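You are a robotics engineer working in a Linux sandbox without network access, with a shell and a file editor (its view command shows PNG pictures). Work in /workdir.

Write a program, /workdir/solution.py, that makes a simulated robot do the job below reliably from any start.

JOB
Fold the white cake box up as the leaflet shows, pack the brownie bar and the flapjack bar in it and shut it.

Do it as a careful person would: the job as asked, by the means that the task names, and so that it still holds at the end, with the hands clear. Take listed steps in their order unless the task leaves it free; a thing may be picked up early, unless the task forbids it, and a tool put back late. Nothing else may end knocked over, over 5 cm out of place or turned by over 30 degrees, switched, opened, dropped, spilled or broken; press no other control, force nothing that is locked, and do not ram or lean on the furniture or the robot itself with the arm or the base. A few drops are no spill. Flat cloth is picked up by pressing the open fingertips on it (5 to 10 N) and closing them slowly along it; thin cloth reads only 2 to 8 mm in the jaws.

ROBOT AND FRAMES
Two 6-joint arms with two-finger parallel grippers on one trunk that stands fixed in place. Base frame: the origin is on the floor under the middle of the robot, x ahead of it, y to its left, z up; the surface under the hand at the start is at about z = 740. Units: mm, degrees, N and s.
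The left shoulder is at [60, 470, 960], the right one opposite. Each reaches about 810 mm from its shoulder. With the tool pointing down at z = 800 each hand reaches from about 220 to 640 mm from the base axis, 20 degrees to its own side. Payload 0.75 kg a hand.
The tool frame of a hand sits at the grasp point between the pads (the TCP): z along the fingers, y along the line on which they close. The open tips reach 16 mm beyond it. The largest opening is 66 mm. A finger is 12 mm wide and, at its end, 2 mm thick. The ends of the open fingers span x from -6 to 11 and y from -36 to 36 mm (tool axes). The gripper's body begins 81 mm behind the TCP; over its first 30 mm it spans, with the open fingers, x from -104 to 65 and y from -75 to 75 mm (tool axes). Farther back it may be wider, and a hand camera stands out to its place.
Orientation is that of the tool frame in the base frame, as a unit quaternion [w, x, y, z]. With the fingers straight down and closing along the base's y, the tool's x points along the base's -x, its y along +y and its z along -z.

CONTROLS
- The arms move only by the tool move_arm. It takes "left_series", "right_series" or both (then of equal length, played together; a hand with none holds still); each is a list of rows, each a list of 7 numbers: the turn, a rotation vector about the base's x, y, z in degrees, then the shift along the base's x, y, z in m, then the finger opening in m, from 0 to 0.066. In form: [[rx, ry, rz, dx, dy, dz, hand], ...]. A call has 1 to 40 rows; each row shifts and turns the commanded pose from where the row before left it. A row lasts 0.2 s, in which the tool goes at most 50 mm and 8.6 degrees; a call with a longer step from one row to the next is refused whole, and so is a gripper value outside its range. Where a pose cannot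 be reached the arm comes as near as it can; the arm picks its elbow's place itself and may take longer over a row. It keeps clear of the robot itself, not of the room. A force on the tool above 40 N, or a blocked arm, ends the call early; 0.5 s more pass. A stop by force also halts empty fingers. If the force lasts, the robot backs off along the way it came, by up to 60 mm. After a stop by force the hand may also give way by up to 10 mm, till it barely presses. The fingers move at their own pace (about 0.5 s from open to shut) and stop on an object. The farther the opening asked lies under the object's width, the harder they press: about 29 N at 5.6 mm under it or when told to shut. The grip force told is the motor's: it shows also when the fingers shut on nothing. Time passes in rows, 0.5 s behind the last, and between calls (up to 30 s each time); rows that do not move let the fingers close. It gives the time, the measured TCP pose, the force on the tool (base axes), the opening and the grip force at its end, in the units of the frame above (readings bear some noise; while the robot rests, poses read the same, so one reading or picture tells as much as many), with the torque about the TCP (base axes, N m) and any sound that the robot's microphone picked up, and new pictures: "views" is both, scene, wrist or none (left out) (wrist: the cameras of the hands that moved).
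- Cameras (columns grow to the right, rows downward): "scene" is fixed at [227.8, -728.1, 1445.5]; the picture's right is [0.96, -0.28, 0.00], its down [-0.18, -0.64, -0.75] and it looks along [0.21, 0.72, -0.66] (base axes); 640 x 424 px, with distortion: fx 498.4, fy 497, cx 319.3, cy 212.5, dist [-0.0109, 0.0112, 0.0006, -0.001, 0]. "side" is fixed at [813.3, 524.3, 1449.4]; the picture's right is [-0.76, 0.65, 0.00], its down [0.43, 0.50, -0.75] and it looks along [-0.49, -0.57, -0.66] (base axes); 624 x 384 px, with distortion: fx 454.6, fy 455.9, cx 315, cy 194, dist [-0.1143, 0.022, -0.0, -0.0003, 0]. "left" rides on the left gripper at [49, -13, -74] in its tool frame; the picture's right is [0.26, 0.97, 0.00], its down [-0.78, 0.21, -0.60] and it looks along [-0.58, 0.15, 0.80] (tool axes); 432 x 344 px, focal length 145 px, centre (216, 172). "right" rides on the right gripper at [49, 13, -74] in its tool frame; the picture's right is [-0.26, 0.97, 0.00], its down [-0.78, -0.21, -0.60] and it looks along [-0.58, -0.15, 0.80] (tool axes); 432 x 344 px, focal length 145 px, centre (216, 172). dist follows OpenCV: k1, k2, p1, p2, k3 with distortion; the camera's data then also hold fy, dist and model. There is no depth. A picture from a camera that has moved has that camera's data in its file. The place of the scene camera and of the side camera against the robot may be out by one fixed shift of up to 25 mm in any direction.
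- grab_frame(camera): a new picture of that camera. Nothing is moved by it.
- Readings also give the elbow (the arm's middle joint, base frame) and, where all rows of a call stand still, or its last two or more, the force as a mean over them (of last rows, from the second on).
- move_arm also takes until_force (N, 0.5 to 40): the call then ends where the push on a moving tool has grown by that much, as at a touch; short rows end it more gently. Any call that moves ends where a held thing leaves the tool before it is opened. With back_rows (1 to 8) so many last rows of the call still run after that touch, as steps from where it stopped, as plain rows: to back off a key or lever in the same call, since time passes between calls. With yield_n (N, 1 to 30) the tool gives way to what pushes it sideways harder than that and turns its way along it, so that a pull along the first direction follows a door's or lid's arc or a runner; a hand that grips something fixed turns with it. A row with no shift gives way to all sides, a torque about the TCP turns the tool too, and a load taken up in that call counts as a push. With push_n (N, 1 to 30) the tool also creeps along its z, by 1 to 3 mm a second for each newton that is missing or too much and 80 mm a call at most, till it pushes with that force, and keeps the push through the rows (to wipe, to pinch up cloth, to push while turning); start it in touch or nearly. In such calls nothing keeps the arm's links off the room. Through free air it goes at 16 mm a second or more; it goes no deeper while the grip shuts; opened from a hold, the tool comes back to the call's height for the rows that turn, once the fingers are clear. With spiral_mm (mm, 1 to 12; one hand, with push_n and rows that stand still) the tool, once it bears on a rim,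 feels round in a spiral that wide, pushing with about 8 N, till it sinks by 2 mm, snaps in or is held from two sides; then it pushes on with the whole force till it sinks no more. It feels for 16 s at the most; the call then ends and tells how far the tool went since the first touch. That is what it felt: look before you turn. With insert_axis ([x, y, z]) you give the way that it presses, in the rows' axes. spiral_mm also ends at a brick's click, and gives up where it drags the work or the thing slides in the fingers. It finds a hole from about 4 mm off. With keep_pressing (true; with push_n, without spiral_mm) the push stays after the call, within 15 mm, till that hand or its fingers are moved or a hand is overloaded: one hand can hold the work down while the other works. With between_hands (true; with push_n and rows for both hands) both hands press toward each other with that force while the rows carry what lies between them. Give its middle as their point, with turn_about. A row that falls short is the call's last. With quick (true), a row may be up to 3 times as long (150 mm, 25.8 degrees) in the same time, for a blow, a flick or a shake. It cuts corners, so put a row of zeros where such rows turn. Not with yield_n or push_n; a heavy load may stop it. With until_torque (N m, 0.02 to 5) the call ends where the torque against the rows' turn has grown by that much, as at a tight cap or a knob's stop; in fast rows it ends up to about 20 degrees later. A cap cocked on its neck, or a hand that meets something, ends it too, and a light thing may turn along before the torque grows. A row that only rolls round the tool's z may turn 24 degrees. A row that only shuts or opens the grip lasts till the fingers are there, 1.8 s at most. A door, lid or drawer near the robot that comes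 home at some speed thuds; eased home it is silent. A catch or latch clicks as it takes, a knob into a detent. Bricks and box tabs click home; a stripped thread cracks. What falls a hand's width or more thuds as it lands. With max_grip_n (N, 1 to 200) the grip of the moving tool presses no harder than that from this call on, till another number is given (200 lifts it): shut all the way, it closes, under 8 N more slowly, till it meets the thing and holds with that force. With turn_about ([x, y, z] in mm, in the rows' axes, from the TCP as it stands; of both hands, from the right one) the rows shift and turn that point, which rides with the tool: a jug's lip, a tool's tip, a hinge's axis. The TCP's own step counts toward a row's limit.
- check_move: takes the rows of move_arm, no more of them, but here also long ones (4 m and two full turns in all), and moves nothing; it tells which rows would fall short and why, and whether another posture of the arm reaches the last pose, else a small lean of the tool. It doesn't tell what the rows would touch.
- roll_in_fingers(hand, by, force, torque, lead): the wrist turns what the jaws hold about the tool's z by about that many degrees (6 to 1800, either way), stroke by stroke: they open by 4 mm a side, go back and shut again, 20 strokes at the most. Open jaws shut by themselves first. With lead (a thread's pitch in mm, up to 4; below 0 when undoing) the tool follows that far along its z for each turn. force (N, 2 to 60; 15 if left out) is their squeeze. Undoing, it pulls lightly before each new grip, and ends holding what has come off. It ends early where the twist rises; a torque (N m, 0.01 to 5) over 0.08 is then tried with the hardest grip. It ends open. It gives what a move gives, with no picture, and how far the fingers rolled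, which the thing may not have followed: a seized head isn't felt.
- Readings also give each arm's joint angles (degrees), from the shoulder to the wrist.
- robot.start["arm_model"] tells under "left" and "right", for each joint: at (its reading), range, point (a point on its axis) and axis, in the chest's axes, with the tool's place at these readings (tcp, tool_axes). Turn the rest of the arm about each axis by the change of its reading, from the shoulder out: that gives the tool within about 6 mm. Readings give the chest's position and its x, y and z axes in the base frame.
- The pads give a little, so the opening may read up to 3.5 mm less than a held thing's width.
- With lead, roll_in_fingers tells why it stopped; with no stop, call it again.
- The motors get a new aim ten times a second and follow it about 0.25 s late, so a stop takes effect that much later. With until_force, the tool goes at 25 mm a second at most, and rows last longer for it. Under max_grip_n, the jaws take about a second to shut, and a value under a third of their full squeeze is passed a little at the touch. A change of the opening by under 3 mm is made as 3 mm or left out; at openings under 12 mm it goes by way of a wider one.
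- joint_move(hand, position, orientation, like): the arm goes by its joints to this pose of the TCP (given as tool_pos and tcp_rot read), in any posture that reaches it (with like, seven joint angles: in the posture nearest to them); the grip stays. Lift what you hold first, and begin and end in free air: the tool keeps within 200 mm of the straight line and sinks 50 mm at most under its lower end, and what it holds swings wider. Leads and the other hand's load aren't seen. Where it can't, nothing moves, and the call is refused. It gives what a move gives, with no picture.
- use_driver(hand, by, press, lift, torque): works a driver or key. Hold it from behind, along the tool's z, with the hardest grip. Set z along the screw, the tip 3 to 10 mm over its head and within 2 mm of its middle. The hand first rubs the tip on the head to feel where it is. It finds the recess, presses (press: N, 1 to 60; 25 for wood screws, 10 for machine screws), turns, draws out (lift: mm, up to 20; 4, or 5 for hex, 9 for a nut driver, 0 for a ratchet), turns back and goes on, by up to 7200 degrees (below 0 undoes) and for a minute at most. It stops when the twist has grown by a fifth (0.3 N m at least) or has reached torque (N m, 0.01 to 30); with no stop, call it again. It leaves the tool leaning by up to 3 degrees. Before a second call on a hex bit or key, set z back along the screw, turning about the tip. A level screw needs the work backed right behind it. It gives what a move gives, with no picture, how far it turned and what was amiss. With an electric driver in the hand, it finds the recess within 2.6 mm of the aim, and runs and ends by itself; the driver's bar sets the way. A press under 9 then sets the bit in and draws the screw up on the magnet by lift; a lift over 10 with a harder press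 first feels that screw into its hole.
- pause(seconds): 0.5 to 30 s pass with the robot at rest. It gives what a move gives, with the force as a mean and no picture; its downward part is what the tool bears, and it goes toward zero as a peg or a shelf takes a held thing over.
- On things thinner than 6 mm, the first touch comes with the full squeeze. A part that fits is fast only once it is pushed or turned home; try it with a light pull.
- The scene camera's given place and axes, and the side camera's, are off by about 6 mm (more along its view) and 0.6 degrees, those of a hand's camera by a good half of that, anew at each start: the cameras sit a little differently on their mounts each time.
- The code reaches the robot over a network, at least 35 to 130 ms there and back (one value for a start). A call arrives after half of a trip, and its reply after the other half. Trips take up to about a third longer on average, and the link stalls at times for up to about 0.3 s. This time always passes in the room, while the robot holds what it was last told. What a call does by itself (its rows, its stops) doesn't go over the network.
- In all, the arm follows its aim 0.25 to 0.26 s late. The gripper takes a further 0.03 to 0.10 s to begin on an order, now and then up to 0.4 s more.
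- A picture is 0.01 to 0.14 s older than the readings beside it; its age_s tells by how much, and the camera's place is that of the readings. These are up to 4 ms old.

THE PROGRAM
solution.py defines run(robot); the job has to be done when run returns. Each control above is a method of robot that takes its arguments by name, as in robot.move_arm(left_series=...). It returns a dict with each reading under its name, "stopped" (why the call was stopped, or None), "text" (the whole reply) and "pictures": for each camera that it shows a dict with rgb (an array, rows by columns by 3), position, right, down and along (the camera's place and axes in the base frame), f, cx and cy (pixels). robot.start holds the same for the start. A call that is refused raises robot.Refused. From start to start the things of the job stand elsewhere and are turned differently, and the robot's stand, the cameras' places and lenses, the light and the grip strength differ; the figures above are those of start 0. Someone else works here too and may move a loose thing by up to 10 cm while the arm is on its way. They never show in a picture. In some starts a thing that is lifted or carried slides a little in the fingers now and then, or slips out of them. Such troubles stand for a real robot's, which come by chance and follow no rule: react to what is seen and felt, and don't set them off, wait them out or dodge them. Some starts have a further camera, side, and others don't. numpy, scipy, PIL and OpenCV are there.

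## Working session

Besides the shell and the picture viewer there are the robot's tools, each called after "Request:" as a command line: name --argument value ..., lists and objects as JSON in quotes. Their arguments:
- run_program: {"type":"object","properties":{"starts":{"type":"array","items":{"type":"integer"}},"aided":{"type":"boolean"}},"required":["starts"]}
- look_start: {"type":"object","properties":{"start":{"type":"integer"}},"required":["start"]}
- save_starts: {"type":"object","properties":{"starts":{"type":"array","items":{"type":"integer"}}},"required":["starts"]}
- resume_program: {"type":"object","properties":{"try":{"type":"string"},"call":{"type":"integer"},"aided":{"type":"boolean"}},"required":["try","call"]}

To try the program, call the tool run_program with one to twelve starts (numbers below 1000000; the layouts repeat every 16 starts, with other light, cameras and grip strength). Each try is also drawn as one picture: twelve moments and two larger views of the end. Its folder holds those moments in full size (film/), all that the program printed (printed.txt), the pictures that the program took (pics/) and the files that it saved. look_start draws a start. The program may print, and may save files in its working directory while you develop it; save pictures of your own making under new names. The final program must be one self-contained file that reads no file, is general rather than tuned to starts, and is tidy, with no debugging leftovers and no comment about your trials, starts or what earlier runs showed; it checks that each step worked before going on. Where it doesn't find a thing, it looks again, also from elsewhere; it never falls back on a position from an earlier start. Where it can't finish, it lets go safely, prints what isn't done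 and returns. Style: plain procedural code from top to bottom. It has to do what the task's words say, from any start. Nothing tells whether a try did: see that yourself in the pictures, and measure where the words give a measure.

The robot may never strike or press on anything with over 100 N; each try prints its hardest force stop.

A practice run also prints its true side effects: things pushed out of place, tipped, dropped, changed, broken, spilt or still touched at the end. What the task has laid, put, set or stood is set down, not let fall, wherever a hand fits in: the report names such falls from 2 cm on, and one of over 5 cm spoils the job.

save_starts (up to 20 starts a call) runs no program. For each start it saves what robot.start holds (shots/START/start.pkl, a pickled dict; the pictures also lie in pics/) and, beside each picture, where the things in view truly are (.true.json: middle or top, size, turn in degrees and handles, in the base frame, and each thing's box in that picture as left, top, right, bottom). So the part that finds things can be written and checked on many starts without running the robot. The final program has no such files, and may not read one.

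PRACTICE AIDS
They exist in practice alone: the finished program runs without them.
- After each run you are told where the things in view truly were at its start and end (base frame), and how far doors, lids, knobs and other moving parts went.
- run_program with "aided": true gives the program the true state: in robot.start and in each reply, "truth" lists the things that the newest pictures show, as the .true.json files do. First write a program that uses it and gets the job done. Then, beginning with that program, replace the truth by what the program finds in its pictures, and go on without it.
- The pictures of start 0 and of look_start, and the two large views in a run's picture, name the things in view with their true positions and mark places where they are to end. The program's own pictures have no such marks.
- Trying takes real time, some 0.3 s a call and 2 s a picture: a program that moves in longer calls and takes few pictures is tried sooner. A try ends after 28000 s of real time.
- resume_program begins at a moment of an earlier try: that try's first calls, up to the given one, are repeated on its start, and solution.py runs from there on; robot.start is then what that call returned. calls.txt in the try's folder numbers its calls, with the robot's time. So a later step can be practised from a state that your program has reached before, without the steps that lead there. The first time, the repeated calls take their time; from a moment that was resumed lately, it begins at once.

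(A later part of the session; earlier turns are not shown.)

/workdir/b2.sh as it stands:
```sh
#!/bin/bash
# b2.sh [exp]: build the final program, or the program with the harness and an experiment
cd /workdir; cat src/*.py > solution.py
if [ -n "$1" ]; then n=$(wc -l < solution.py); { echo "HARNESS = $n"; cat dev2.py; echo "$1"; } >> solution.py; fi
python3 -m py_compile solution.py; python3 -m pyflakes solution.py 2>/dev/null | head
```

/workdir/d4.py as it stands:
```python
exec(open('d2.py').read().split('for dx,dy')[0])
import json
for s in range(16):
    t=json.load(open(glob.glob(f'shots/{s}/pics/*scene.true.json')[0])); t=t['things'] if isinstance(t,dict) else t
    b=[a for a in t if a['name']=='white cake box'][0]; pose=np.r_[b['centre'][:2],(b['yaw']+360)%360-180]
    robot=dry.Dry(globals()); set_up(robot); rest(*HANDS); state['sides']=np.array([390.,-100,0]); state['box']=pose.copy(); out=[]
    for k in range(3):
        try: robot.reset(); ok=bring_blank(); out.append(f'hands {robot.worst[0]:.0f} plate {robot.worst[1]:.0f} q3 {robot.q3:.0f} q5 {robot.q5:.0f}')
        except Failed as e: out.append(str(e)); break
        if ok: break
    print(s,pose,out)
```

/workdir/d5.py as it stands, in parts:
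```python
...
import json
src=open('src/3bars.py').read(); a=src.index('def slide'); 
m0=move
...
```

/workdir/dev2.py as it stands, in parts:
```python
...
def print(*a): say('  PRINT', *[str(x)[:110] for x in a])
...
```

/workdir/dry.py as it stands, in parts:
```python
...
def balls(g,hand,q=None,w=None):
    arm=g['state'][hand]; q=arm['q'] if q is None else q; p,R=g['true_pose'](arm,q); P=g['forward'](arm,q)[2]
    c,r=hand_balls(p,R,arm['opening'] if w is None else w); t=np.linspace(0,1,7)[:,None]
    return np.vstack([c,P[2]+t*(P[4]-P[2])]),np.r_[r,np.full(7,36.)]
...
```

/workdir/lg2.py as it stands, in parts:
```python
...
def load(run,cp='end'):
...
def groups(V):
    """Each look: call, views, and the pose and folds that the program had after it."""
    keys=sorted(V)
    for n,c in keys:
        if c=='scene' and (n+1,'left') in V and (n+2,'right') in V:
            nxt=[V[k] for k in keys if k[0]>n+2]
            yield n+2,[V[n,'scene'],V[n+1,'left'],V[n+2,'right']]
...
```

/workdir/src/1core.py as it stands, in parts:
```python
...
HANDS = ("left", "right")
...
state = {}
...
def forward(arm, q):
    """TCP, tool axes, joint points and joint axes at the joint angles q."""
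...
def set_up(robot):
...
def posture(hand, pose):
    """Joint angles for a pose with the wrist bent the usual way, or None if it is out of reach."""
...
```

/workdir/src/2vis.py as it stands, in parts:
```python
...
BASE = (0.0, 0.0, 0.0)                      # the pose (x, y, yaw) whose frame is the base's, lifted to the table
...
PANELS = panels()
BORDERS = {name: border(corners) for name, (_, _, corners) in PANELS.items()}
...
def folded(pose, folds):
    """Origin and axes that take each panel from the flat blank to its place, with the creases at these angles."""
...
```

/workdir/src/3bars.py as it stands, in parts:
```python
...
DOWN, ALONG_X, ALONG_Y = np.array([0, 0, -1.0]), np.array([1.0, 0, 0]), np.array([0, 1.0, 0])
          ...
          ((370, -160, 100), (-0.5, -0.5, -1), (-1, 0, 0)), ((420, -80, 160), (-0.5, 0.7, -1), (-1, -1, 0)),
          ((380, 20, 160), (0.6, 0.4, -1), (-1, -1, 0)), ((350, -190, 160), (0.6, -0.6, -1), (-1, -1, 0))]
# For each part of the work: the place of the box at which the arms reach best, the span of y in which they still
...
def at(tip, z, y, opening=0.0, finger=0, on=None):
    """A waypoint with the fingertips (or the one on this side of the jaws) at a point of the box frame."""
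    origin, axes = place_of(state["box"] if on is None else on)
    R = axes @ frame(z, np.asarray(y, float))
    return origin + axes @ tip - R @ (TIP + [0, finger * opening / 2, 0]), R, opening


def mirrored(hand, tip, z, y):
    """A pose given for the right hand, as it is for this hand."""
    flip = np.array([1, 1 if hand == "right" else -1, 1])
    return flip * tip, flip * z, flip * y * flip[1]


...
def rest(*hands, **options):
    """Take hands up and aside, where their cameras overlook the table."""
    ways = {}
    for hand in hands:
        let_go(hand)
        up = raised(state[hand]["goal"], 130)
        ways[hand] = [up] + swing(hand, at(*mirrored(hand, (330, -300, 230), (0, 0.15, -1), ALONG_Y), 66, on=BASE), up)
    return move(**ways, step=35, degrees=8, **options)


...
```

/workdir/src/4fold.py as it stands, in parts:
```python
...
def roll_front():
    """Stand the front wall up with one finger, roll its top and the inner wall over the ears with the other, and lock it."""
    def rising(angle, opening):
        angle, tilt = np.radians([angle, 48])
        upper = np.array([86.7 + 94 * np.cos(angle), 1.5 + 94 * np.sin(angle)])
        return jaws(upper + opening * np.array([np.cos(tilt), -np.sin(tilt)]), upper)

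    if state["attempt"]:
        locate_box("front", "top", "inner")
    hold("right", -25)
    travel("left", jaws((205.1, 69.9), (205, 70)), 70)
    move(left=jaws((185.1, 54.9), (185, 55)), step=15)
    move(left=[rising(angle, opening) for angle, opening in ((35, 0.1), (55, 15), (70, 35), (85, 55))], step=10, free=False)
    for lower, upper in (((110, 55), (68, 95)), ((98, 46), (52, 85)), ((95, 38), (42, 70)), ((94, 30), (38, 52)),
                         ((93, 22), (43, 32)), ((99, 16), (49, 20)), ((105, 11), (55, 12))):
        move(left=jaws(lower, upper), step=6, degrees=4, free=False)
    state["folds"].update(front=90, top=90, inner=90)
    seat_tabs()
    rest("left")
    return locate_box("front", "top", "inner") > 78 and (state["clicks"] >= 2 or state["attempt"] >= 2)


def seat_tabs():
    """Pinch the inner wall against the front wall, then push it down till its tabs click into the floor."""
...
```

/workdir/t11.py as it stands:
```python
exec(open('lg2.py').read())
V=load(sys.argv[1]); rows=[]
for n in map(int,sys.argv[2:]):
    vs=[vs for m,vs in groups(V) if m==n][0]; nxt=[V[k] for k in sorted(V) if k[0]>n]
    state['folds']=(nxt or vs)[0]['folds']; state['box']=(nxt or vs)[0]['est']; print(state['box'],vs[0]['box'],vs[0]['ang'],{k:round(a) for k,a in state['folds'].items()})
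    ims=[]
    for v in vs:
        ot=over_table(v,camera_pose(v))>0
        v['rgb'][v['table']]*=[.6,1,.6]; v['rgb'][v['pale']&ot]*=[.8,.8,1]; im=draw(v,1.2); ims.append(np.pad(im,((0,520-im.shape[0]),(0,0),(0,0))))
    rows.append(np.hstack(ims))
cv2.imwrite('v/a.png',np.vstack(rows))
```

```bash
cd /workdir && tail -14 runs/065_start1/out.txt | cut -c1-190; grep -h HEARD runs/065*/out.txt | cut -c1-120; grep -A12 'STEP 17' runs/065_start12/out.txt | cut -c1-170;  grep -h located runs/065*/out.txt | grep -o 'bare [0-9.]*' | sort | tail -8
```

```text
  #488 bar flapjack 0.68 [375. 314.  90.] true [372.0, 310.0, 749.0] 90.00 0
  plan ('left', array([375., 314.,  90.]), array([397.3,  50.6,  89.5]), (0, 0))
  #491 bar flapjack 0.71 [375. 314.  90.] true [372.0, 310.0, 749.0] 90.00 0
  #494 grip carry_bar:858 44.70 3.10
  #500 bar flapjack 0.66 [399.7  46.6  90. ] true [397.0, 45.0, 752.0] 90.00 0
STEP 27 pack flapjack -40 ok call 501 t=946 cpu=0 peak 23 l pack:1279>carry_bar:861>set_down:828 | 
  #505 located [397.7  89.   -0.8] dbox [-1.7  7.  -0.2] bare 0.042 BW 48/41 LID 1/9 | 
  #509 located [398.   90.   -0.9] dbox [-2.   6.  -0.1] bare 0.032 | 
  SEARCH [396.3  91.4  -0.2] -> [400.3  99.4  -0.2]
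  PRINT Cut short: the box isn't where it was
  RETRY shut 1
  #551 located [395.6  97.1   0. ] dbox [-1.6 -2.1 -1. ] bare 0.005 BW 87/41 LID 93/94 | RBE=90 LID=94 LF=85
STEP 28 shut ok call 552 t=1039 cpu=4 peak 19 l shut:1333>lead_lid:1299 | 
END RS=90 LS=90 RFE=90 LFE=90 RBE=90 LBE=90 FW=90 WT=91 IW=88 BW=41 LID=94 RW=93 LW=100 LF=85 [ 1. 18. 12.] [  2. -50.  12.]
  HEARD 287 click, click roll_front:1138>seat_tabs:1161
  HEARD 306 click, click roll_front:1138>seat_tabs:1161
  HEARD 303 click, click roll_front:1138>seat_tabs:1161
  HEARD 301 click, click roll_front:1138>seat_tabs:1161
STEP 17 shift_box ok call 339 t=647 cpu=1 peak 23 l shift_box:1193>take_front:1184>settle:281 | 
  #344 located [390.4  99.4  -0.6] dbox [ 1.6 -0.4 -0.4] bare 0.000 | 
  RETRY lift_flap RW 1
  #355 located [389.3  99.1  -0.7] dbox [ 1.7 -0.1 -0.3] bare 0.000 | RW=2
  RETRY lift_flap RW 2
  #367 located [391.8 100.7  -0.5] dbox [ 1.2 -0.7 -0.5] bare 0.000 | 
STEP 18 lift_flap RW ok call 375 t=696 cpu=1 peak 34 r lift_flap:997 | RW=20
  #380 located [393.3 101.9  -0.4] dbox [1.7 0.1 0.4] bare 0.000 | 
STEP 19 lift_flap LW ok call 387 t=712 cpu=0 peak 31 r lift_flap:989 | LW=19
  #392 located [392.7 100.8  -0.7] dbox [ 2.3 -0.8 -0.3] bare 0.000 | 
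STEP 20 lift_flap LF ok call 399 t=729 cpu=0 peak 28 r lift_flap:989 | LF=17
  #403 located [393.6 101.1  -0.8] dbox [ 1.4 -1.1 -0.2] bare 0.000 | 
  #415 located [395.9  93.2  -1.1] dbox [1.1 4.8 0.1] bare 0.000 BW 95/90 LID 13/18 | RBE=90 LBE=90 BW=90 LID=18 LF=21
bare 0.027
bare 0.029
bare 0.030
bare 0.031
bare 0.032
bare 0.033
bare 0.035
bare 0.042
```

```bash
cd /workdir && grep -E 'located|STEP' runs/065_start1/out.txt | tail -22 | cut -c1-150; python3 t11.py 065_start1 505 543
```

```text
STEP 21 raise_back ok call 392 t=737 cpu=1 peak 34 l raise_back:1237>hold:964>bear:250 | 
  #395 located [397.2  95.1  -0. ] dbox [-3.2 -0.1  0. ] bare 0.000 RW 14/16 | 
  #405 located [397.9  99.1  -0.5] dbox [-3.9 -3.1  0.5] bare 0.000 RW 96/93 | RW=93
STEP 22 fold_flap RW ok call 406 t=767 cpu=1 peak 25 l fold_flap:1045>fold_over:1021>travel:314 | 
  #409 located [397.6  99.3  -0.4] dbox [-3.6 -3.3  0.4] bare 0.000 LW 16/18 | 
  #419 located [396.9  95.4  -0.3] dbox [-2.9  0.6  0.3] bare 0.000 LW 102/101 | LW=101
STEP 23 fold_flap LW ok call 420 t=793 cpu=0 peak 23 l fold_flap:1045>fold_over:1028 | 
  #423 located [396.5  99.6  -0.1] dbox [-2.5 -3.6  0.1] bare 0.000 LF 12/18 | 
  #433 located [398.   98.3  -0.7] dbox [-4.  -2.3  0.7] bare 0.000 LF 65/70 | LF=70
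STEP 24 fold_flap LF ok call 434 t=821 cpu=0 peak 23 l fold_flap:1042>fold_over:1026 | 
  #440 located [397.1  94.4  -0.6] dbox [-3.1  2.6  0.6] bare 0.005 BW 2/0 LID 3/1 | 
  #447 located [398.6  99.5  -1. ] dbox [-4.6 -2.5  1. ] bare 0.000 | 
  #464 located [397.9  90.6  -0.4] dbox [-1.9  5.4 -0.6] bare 0.025 BW 49/0 LID 1/9 | RBE=86 LID=9
STEP 25 stand_lid ok call 465 t=885 cpu=2 peak 22 l stand_lid:1249>rest:715>let_go:708 | 
  #469 located [397.6  91.3  -0.4] dbox [-1.6  4.7 -0.6] bare 0.035 | 
STEP 26 pack brownie 22 ok call 484 t=916 cpu=1 peak 19 l pack:1279>carry_bar:861>set_down:829>settle:281 | BW=41
  #488 located [397.7  90.6  -0.5] dbox [-1.7  5.4 -0.5] bare 0.027 | 
STEP 27 pack flapjack -40 ok call 501 t=946 cpu=0 peak 23 l pack:1279>carry_bar:861>set_down:828 | 
  #505 located [397.7  89.   -0.8] dbox [-1.7  7.  -0.2] bare 0.042 BW 48/41 LID 1/9 | 
  #509 located [398.   90.   -0.9] dbox [-2.   6.  -0.1] bare 0.032 | 
  #551 located [395.6  97.1   0. ] dbox [-1.6 -2.1 -1. ] bare 0.005 BW 87/41 LID 93/94 | RBE=90 LID=94 LF=85
STEP 28 shut ok call 552 t=1039 cpu=4 peak 19 l shut:1333>lead_lid:1299 | 
[397.7  89.   -0.8] [396.  96.  -1.] {'RS': 89.4, 'LS': 90.6, 'RFE': 89.6, 'LFE': 89.6, 'RBE': 85.8, 'FW': 89.5, 'WT': 88.6, 'IW': 90.6, 'LID': 9.0, 'RW': 93.3, 'LW': 101.0, 'LF': 69.7} {('side', -1): 91, ('side', 1): 93, ('ear', -1, -1): 80, ('ear', -1, 1): 85, ('ear', 1, -1): 90, ('ear', 1, 1): 85, 'inner': 90, 'front': 87, 'top': 89, ('wing', -1): 96, ('wing', 1): 102, 'flap': 65, 'back': 48, 'lid': 1}Traceback (most recent call last):
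  File "/workdir/t11.py", line 4, in <module>
    vs=[vs for m,vs in groups(V) if m==n][0]; nxt=[V[k] for k in sorted(V) if k[0]>n]
       ~~~~~~~~~~~~~~~~~~~~~~~~~~~~~~~~~~^^^
IndexError: list index out of range
```

```bash
cd /workdir && python3 - <<'E'
exec(open('lg2.py').read())
V=load('065_start1'); print([(n,vs[0]['where'][-60:]) for n,vs in groups(V) if n>500])
E
python3 t11.py 065_start1 505 540 2>&1 | tail -1
```

```text
[(505, 'shut:1332>is_shut:1328>locate_box:762>look:722'), (509, 'shut:1333>lead_lid:1290>locate_box:762>look:722'), (542, 'shut:1337>is_shut:1328>locate_box:762>look:722'), (546, 'shut:1337>is_shut:1328>locate_box:767>look:722'), (551, 'shut:1332>is_shut:1328>locate_box:762>look:722')]
IndexError: list index out of range
```

```bash
cd /workdir && python3 t11.py 065_start1 505 542 2>&1 | cut -c1-500
```

```text
[397.7  89.   -0.8] [396.  96.  -1.] {'RS': 89.4, 'LS': 90.6, 'RFE': 89.6, 'LFE': 89.6, 'RBE': 85.8, 'FW': 89.5, 'WT': 88.6, 'IW': 90.6, 'LID': 9.0, 'RW': 93.3, 'LW': 101.0, 'LF': 69.7} {('side', -1): 91, ('side', 1): 93, ('ear', -1, -1): 80, ('ear', -1, 1): 85, ('ear', 1, -1): 90, ('ear', 1, 1): 85, 'inner': 90, 'front': 87, 'top': 89, ('wing', -1): 96, ('wing', 1): 102, 'flap': 65, 'back': 48, 'lid': 1}
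[396.3  91.4  -0.2] [394.  95.  -1.] {'RS': 89.7, 'LS': 90.5, 'RFE': 89.6, 'LFE': 89.6, 'RBE': 89.5, 'FW': 89.5, 'WT': 91.1, 'IW': 88.2, 'LID': 94.5, 'RW': 92.8, 'LW': 100.5, 'LF': 85.3} {('side', -1): 91, ('side', 1): 93, ('ear', -1, -1): 80, ('ear', -1, 1): 85, ('ear', 1, -1): 90, ('ear', 1, 1): 85, 'inner': 90, 'front': 87, 'top': 89, ('wing', -1): 96, ('wing', 1): 102, 'flap': 87, 'back': 94, 'lid': 86}
```

View /workdir/v/a.png

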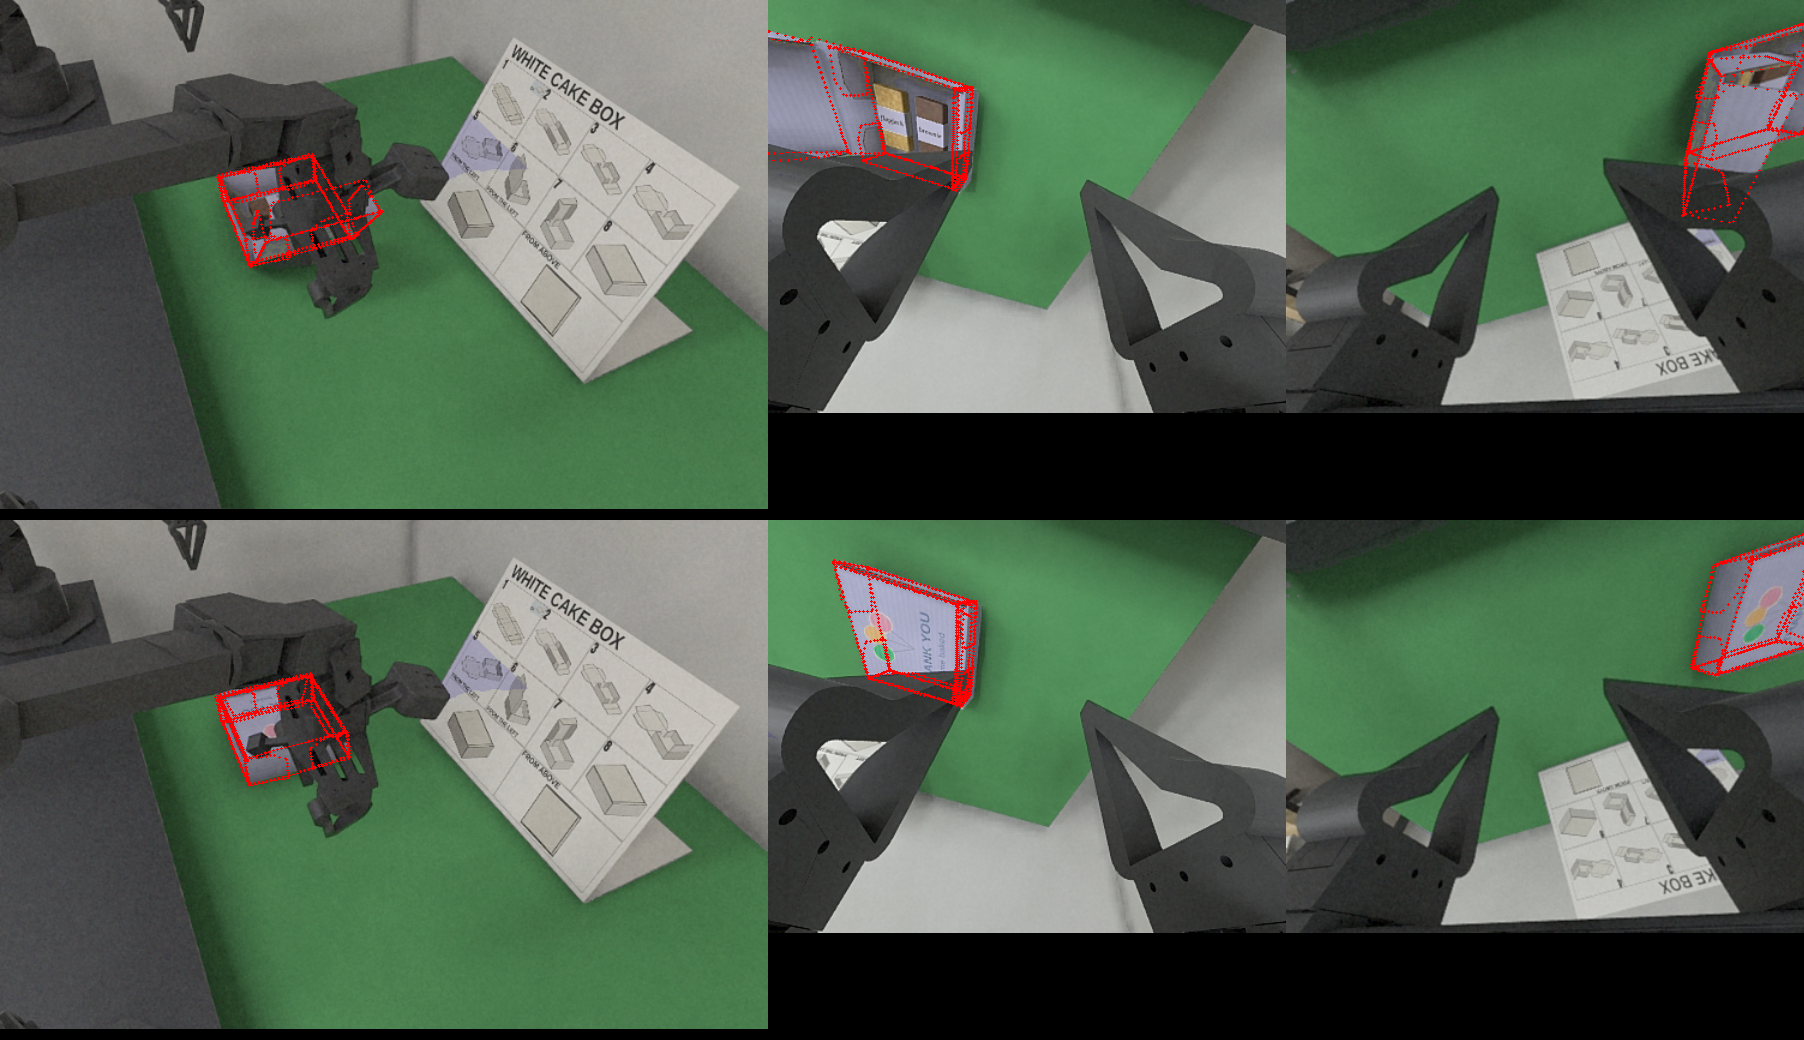

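```bash
cd /workdir && for r in runs/06[45]*; do echo $r $(grep -B3 -A0 'STEP 2[058]' $r/out.txt | grep located | sed -E 's/.*dbox (\[[^]]*\]).*/\1/' | tr '\n' ' '); done
cat > d6.py <<'E'
exec(open('d2.py').read().split('for dx,dy')[0])
import pickle
cams=[np.array(pickle.load(open(f'shots/{s}/start.pkl','rb'))['pictures']['scene']['position']) for s in range(16)]
print(np.min(cams,0),np.max(cams,0))
robot=dry.Dry(globals()); set_up(robot); rest(*HANDS)
F0={}; F1={n:90 for n in PANELS if n[0] in('side','ear')}; F2={**F1,'front':90,'top':90,'inner':90}; F3={**F2,('wing',1):95,('wing',-1):95,'flap':70,'back':41,'lid':9}
def pts(pose,f): return np.vstack([o+BORDERS[n][0][::4]@A.T for n,(o,A) in folded(pose,f).items()])
S=[pts((390,-100,0),F0),pts((390,-20,0),F2),pts((390,100,0),F2),pts((390,100,0),F3)]
mask=cv2.imread('runs/065_start1/pics/000_right.png')
res=[]
for x,y,h,ly,lx in itertools.product((260,330,400,470),(-220,-300,-380),(130,180,230),(0.15,0.5,0.9),(0,-0.4)):
    pose=at((x,y,h),(lx,ly,-1),ALONG_Y,66,on=BASE); q=posture('right',pose)
    if q is None: continue
    c,r=dry.balls(globals(),'right',q,66); P=forward(state['right'],q)[2]; c=np.vstack([c,np.linspace(P[1],P[2],7)]); r=np.r_[r,[40]*7]; out=[]
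    for X in S:
        v=[]
        for C in cams[::2]:
            d=X-C; d/=np.linalg.norm(d,axis=1)[:,None]; t=d@(c-C).T; dist=np.sqrt(np.maximum(((c-C)**2).sum(1)-t**2,0)); v.append((dist>r).all(1).mean())
        p,R=pose[:2]; C=p+R@[49,13,-74]; A=R@np.array([[-.26,.97,0],[-.78,-.21,-.6],[-.58,-.15,.8]]).T; L=(X-C)@A; u=145*L[:,:2]/L[:,2:]
        ok=(L[:,2]>0)&(abs(u[:,0])<216)&(abs(u[:,1])<172)&((u[:,1]<-25)|((abs(u[:,0])<45)&(u[:,1]<90)))
        out.append((np.mean(v),ok.mean()))
    out=np.array(out); res.append((out[:,0].sum()+out[3,0]+0.5*out[:,1].sum(),(x,y,h,ly,lx),(out.T*100).round().astype(int).tolist(),np.degrees(q).round(),P[2].round(),P[4].round()))
res.sort(key=lambda a:-a[0])
for a in res[:12]+[a for a in res if a[1]==(330,-300,230,.15,0)]: print(round(a[0],2),*a[1:])
E
python3 d6.py
```

```text
runs/064_start6 [-0.1 -4.4 -0.1] [ 0.3 -4. -0.5] [ -0.6 -10.7 -0.2] [-0.2 -5.1 -1.1] [ 0.2 -4.4 -0.1] [ 0.6 -4.3 -0.5] [ 0.2 -5. -0.1]
runs/064_start9
runs/065_start1 [-4.3 -2.7 -0.2] [-3.1 -2.1 0.1] [-4.6 -2.5 1. ] [-1.9 5.4 -0.6] [-1.6 -2.1 -1. ]
runs/065_start12 [1.7 0.1 0.4] [ 2.3 -0.8 -0.3] [ 1.4 -3.3 0.1] [ 2.2 -2.9 -0.5] [ 1.8 -2.5 -0.4] [ 1.6 -0.9 -0.1] [2.9 7.5 0. ]
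runs/065_start7
runs/065_start9 [ 8.9 -3.5 -0.9] [ 9.1 -3.8 -0.3] [ 9.4 -2.3 0.4] [ 9.8 -4.9 0.4] [ 9.6 -4.8 -0.6] [ 9.4 -4.7 -0.2] [ 9.1 -3.9 -0.7]
[ -392.8 -1081.5  1367.6] [ 475.5  507.9 2229.4]
6.71 (260, -380, 180, 0.9, 0) [[94, 94, 97, 100], [87, 96, 98, 89]] [-15. -16. 144.  43.  71. -36.] [  35. -463. 1265.] [ 264. -524. 1080.]
6.68 (260, -380, 130, 0.9, 0) [[95, 96, 99, 100], [85, 89, 93, 88]] [-15.  -7. 148.  47.  62. -47.] [  83. -476. 1265.] [ 264. -524. 1030.]
6.68 (330, -380, 130, 0.9, 0) [[87, 91, 95, 100], [92, 100, 99, 98]] [-11.   4. 135.  48.  62. -43.] [ 139. -486. 1255.] [ 334. -524. 1030.]
6.59 (260, -380, 230, 0.9, 0) [[89, 92, 94, 97], [89, 98, 100, 92]] [-15. -23. 138.  41.  81. -28.] [   2. -455. 1260.] [ 264. -524. 1130.]
6.55 (330, -380, 180, 0.9, 0) [[86, 87, 92, 97], [93, 100, 100, 100]] [-11.  -4. 131.  44.  70. -34.] [ 100. -478. 1263.] [ 334. -524. 1080.]
6.5 (260, -380, 130, 0.5, 0) [[94, 95, 98, 100], [75, 82, 87, 82]] [ -2. -15. 147.  34.  54. -24.] [  42. -469. 1265.] [ 264. -476. 1063.]
6.49 (260, -300, 130, 0.9, 0) [[94, 96, 96, 100], [74, 84, 90, 77]] [  7.  -8. 149.  59.  51. -37.] [  79. -468. 1265.] [ 264. -444. 1030.]
6.48 (260, -380, 180, 0.5, 0) [[90, 93, 94, 98], [83, 89, 90, 87]] [ -2. -22. 141.  30.  65. -16.] [   2. -468. 1260.] [ 264. -476. 1113.]
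6.44 (260, -300, 180, 0.9, 0) [[91, 93, 94, 97], [79, 88, 97, 79]] [  7. -17. 145.  51.  59. -23.] [  28. -474. 1264.] [ 264. -444. 1080.]
6.42 (330, -300, 130, 0.9, 0) [[86, 88, 90, 96], [86, 92, 100, 92]] [  5.   3. 135.  56.  53. -35.] [ 137. -463. 1256.] [ 334. -444. 1030.]
6.38 (260, -380, 230, 0.5, 0) [[90, 88, 90, 93], [91, 94, 95, 89]] [ -2. -27. 135.  28.  75. -10.] [ -22. -467. 1255.] [ 264. -476. 1163.]
6.37 (260, -300, 230, 0.9, 0) [[93, 89, 91, 92], [82, 89, 100, 89]] [  7. -24. 139.  46.  67. -13.] [  -5. -478. 1259.] [ 264. -444. 1130.]
5.75 (330, -300, 230, 0.15, 0) [[93, 87, 82, 74], [92, 100, 71, 65]] [ 27.  -8. 114.   8.  70.  24.] [  76. -462. 1265.] [ 334. -332. 1183.]
```

```bash
cd /workdir && python3 - <<'E'
s=open('d6.py').read()
s=s.replace("(260,330,400,470),(-220,-300,-380),(130,180,230),(0.15,0.5,0.9),(0,-0.4)","(260,300,340),(-300,-340),(150,190,230),(0.15,0.4,0.65,0.9),(0,-0.3)")
s=s.replace("    pose=at((x,y,h),(lx,ly,-1),ALONG_Y,66,on=BASE); q=posture('right',pose)","    pose=at(*mirrored(H,(x,y,h),(lx,ly,-1),ALONG_Y),66,on=BASE); q=posture(H,pose)").replace("'right'","H").replace("mask=","H=sys.argv[1]; sg=1 if H=='right' else -1; S.append(np.array([(x,y,750.) for x in range(250,620,40) for y in range(80,400,40)]))\nmask=")
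s=s.replace("[49,13,-74]","[49,13*sg,-74]").replace("[[-.26,.97,0],[-.78,-.21,-.6],[-.58,-.15,.8]]","[[-.26*sg,.97,0],[-.78,-.21*sg,-.6],[-.58,-.15*sg,.8]]").replace("res[:12]","res[:7]").replace("cams[::2]","cams").replace("print(np.min(cams,0),np.max(cams,0))","")
open('d6.py','w').write(s)
E
python3 d6.py left; python3 d6.py right
```

```text
8.44 (340, -340, 190, 0.9, 0) [[100, 100, 100, 100, 96], [100, 100, 100, 100, 96]] [ -3.  -4. 129.  47.  66. -27.] [  99.  472. 1263.] [ 344.  484. 1090.]
8.43 (300, -340, 190, 0.9, 0) [[100, 100, 100, 100, 96], [100, 100, 100, 100, 96]] [ -3. -11. 137.  47.  66. -28.] [  61.  470. 1266.] [ 304.  484. 1090.]
8.43 (340, -340, 150, 0.9, 0) [[100, 100, 100, 100, 97], [100, 100, 99, 99, 94]] [ -3.   2. 132.  50.  61. -34.] [ 128.  473. 1258.] [ 344.  484. 1050.]
8.43 (340, -340, 230, 0.9, 0) [[100, 100, 100, 100, 95], [100, 100, 100, 100, 95]] [ -3.  -8. 125.  45.  72. -21.] [  76.  471. 1265.] [ 344.  484. 1130.]
8.43 (300, -340, 230, 0.9, 0) [[100, 100, 100, 100, 95], [100, 100, 100, 100, 95]] [ -3. -16. 132.  44.  73. -21.] [  36.  469. 1265.] [ 304.  484. 1130.]
8.41 (340, -340, 230, 0.65, 0) [[100, 100, 100, 100, 94], [100, 100, 100, 100, 95]] [  3. -10. 122.  35.  70. -11.] [  67.  470. 1266.] [ 344.  458. 1151.]
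8.4 (300, -340, 230, 0.65, 0) [[100, 100, 100, 100, 94], [100, 100, 100, 100, 94]] [  3. -18. 130.  35.  70. -10.] [  26.  472. 1264.] [ 304.  458. 1151.]
7.93 (340, -340, 150, 0.9, 0) [[84, 85, 91, 97, 99], [90, 97, 100, 97, 99]] [ -3.   2. 132.  50.  61. -34.] [ 128. -473. 1258.] [ 344. -484. 1050.]
7.91 (300, -340, 150, 0.9, 0) [[86, 86, 93, 97, 99], [86, 95, 99, 92, 95]] [ -3.  -5. 140.  51.  60. -36.] [  93. -472. 1264.] [ 304. -484. 1050.]
7.87 (260, -340, 150, 0.9, 0) [[89, 90, 94, 97, 99], [80, 91, 96, 85, 89]] [ -4. -12. 148.  50.  60. -37.] [  55. -470. 1266.] [ 264. -484. 1050.]
7.83 (260, -340, 190, 0.9, 0) [[85, 88, 91, 97, 99], [83, 92, 100, 85, 91]] [ -4. -19. 144.  46.  67. -28.] [  19. -467. 1263.] [ 264. -484. 1090.]
7.8 (300, -340, 190, 0.9, 0) [[83, 84, 89, 94, 99], [88, 95, 100, 92, 96]] [ -3. -11. 137.  47.  66. -28.] [  61. -470. 1266.] [ 304. -484. 1090.]
7.78 (300, -340, 150, 0.65, 0) [[83, 85, 90, 96, 99], [85, 94, 97, 89, 95]] [  3.  -8. 139.  41.  56. -23.] [  76. -469. 1265.] [ 304. -458. 1071.]
7.77 (340, -340, 190, 0.9, 0) [[82, 83, 87, 93, 97], [90, 97, 100, 99, 99]] [ -3.  -4. 129.  47.  66. -27.] [  99. -472. 1263.] [ 344. -484. 1090.]
```

```bash
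cd /workdir && python3 - <<'E'
p='src/3bars.py'; s=open(p).read()
s=s.replace("(330, -300, 230), (0, 0.15, -1), ALONG_Y), 66, on=BASE), up)","(340, -340, 175), (0, 0.85, -1), ALONG_Y), 66, on=BASE), up)")
s=s.replace("((350, -190, 160), (0.6, -0.6, -1), (-1, -1, 0))]","((350, -190, 160), (0.6, -0.6, -1), (-1, -1, 0)),\n          ((330, -280, 230), (0, 0.15, -1), (0, 1, 0))]")
open(p,'w').write(s)
p='src/4fold.py'; s=open(p).read()
s=s.replace('''    seat_tabs()
    rest("left")
''','''    seat_tabs()
    rest(*HANDS)
''')
open(p,'w').write(s)
E
python3 d2.py; python3 d4.py | cut -c1-110 | awk 'NR%4==2'; ./b2.sh 'def run(robot): go(robot)'
```

```text
(0, 0) 4 lift_flap hands 159 plate 12 q3 71 q5 37; 6 fold_flap hands 10 plate 6 q3 72 q5 28
(20, -40) 13 lift_flap: the left hand can't reach [413.  96. 771.]; 14 lift_flap: the left hand can't reach [413.  96. 771.]; 16 roll_front: the left hand can't reach [413.  18. 770.]
(20, 40) 
(-20, -40) 4 lift_flap hands 159 plate -5 q3 71 q5 31; 6 fold_flap hands 10 plate -12 q3 63 q5 29; 9 fold_ear hands 114 plate 1 q3 101 q5 23; 12 fold_ear hands 44 plate 1 q3 58 q5 22; 18 lift_flap hands 380 plate 3 q3 94 q5 33; 22 fold_flap hands 8 plate 0 q3 113 q5 28
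(-20, 40) 4 lift_flap hands 159 plate -6 q3 71 q5 40; 6 fold_flap hands 10 plate -12 q3 78 q5 23; 9 fold_ear hands 114 plate 1 q3 88 q5 22; 12 fold_ear hands 44 plate 1 q3 80 q5 22; 18 lift_flap hands 300 plate 3 q3 77 q5 42; 22 fold_flap hands 8 plate 0 q3 98 q5 37
1 [371. -75.  26.] ['hands 353 plate 34 q3 90 q5 15']
5 [ 409. -111.    5.] ['hands 339 plate 125 q3 91 q5 25']
9 [292. -20.  29.] ['hands 188 plate 27 q3 42 q5 23']
13 [ 364. -102.  -24.] ['hands 247 plate 36 q3 82 q5 25']
```

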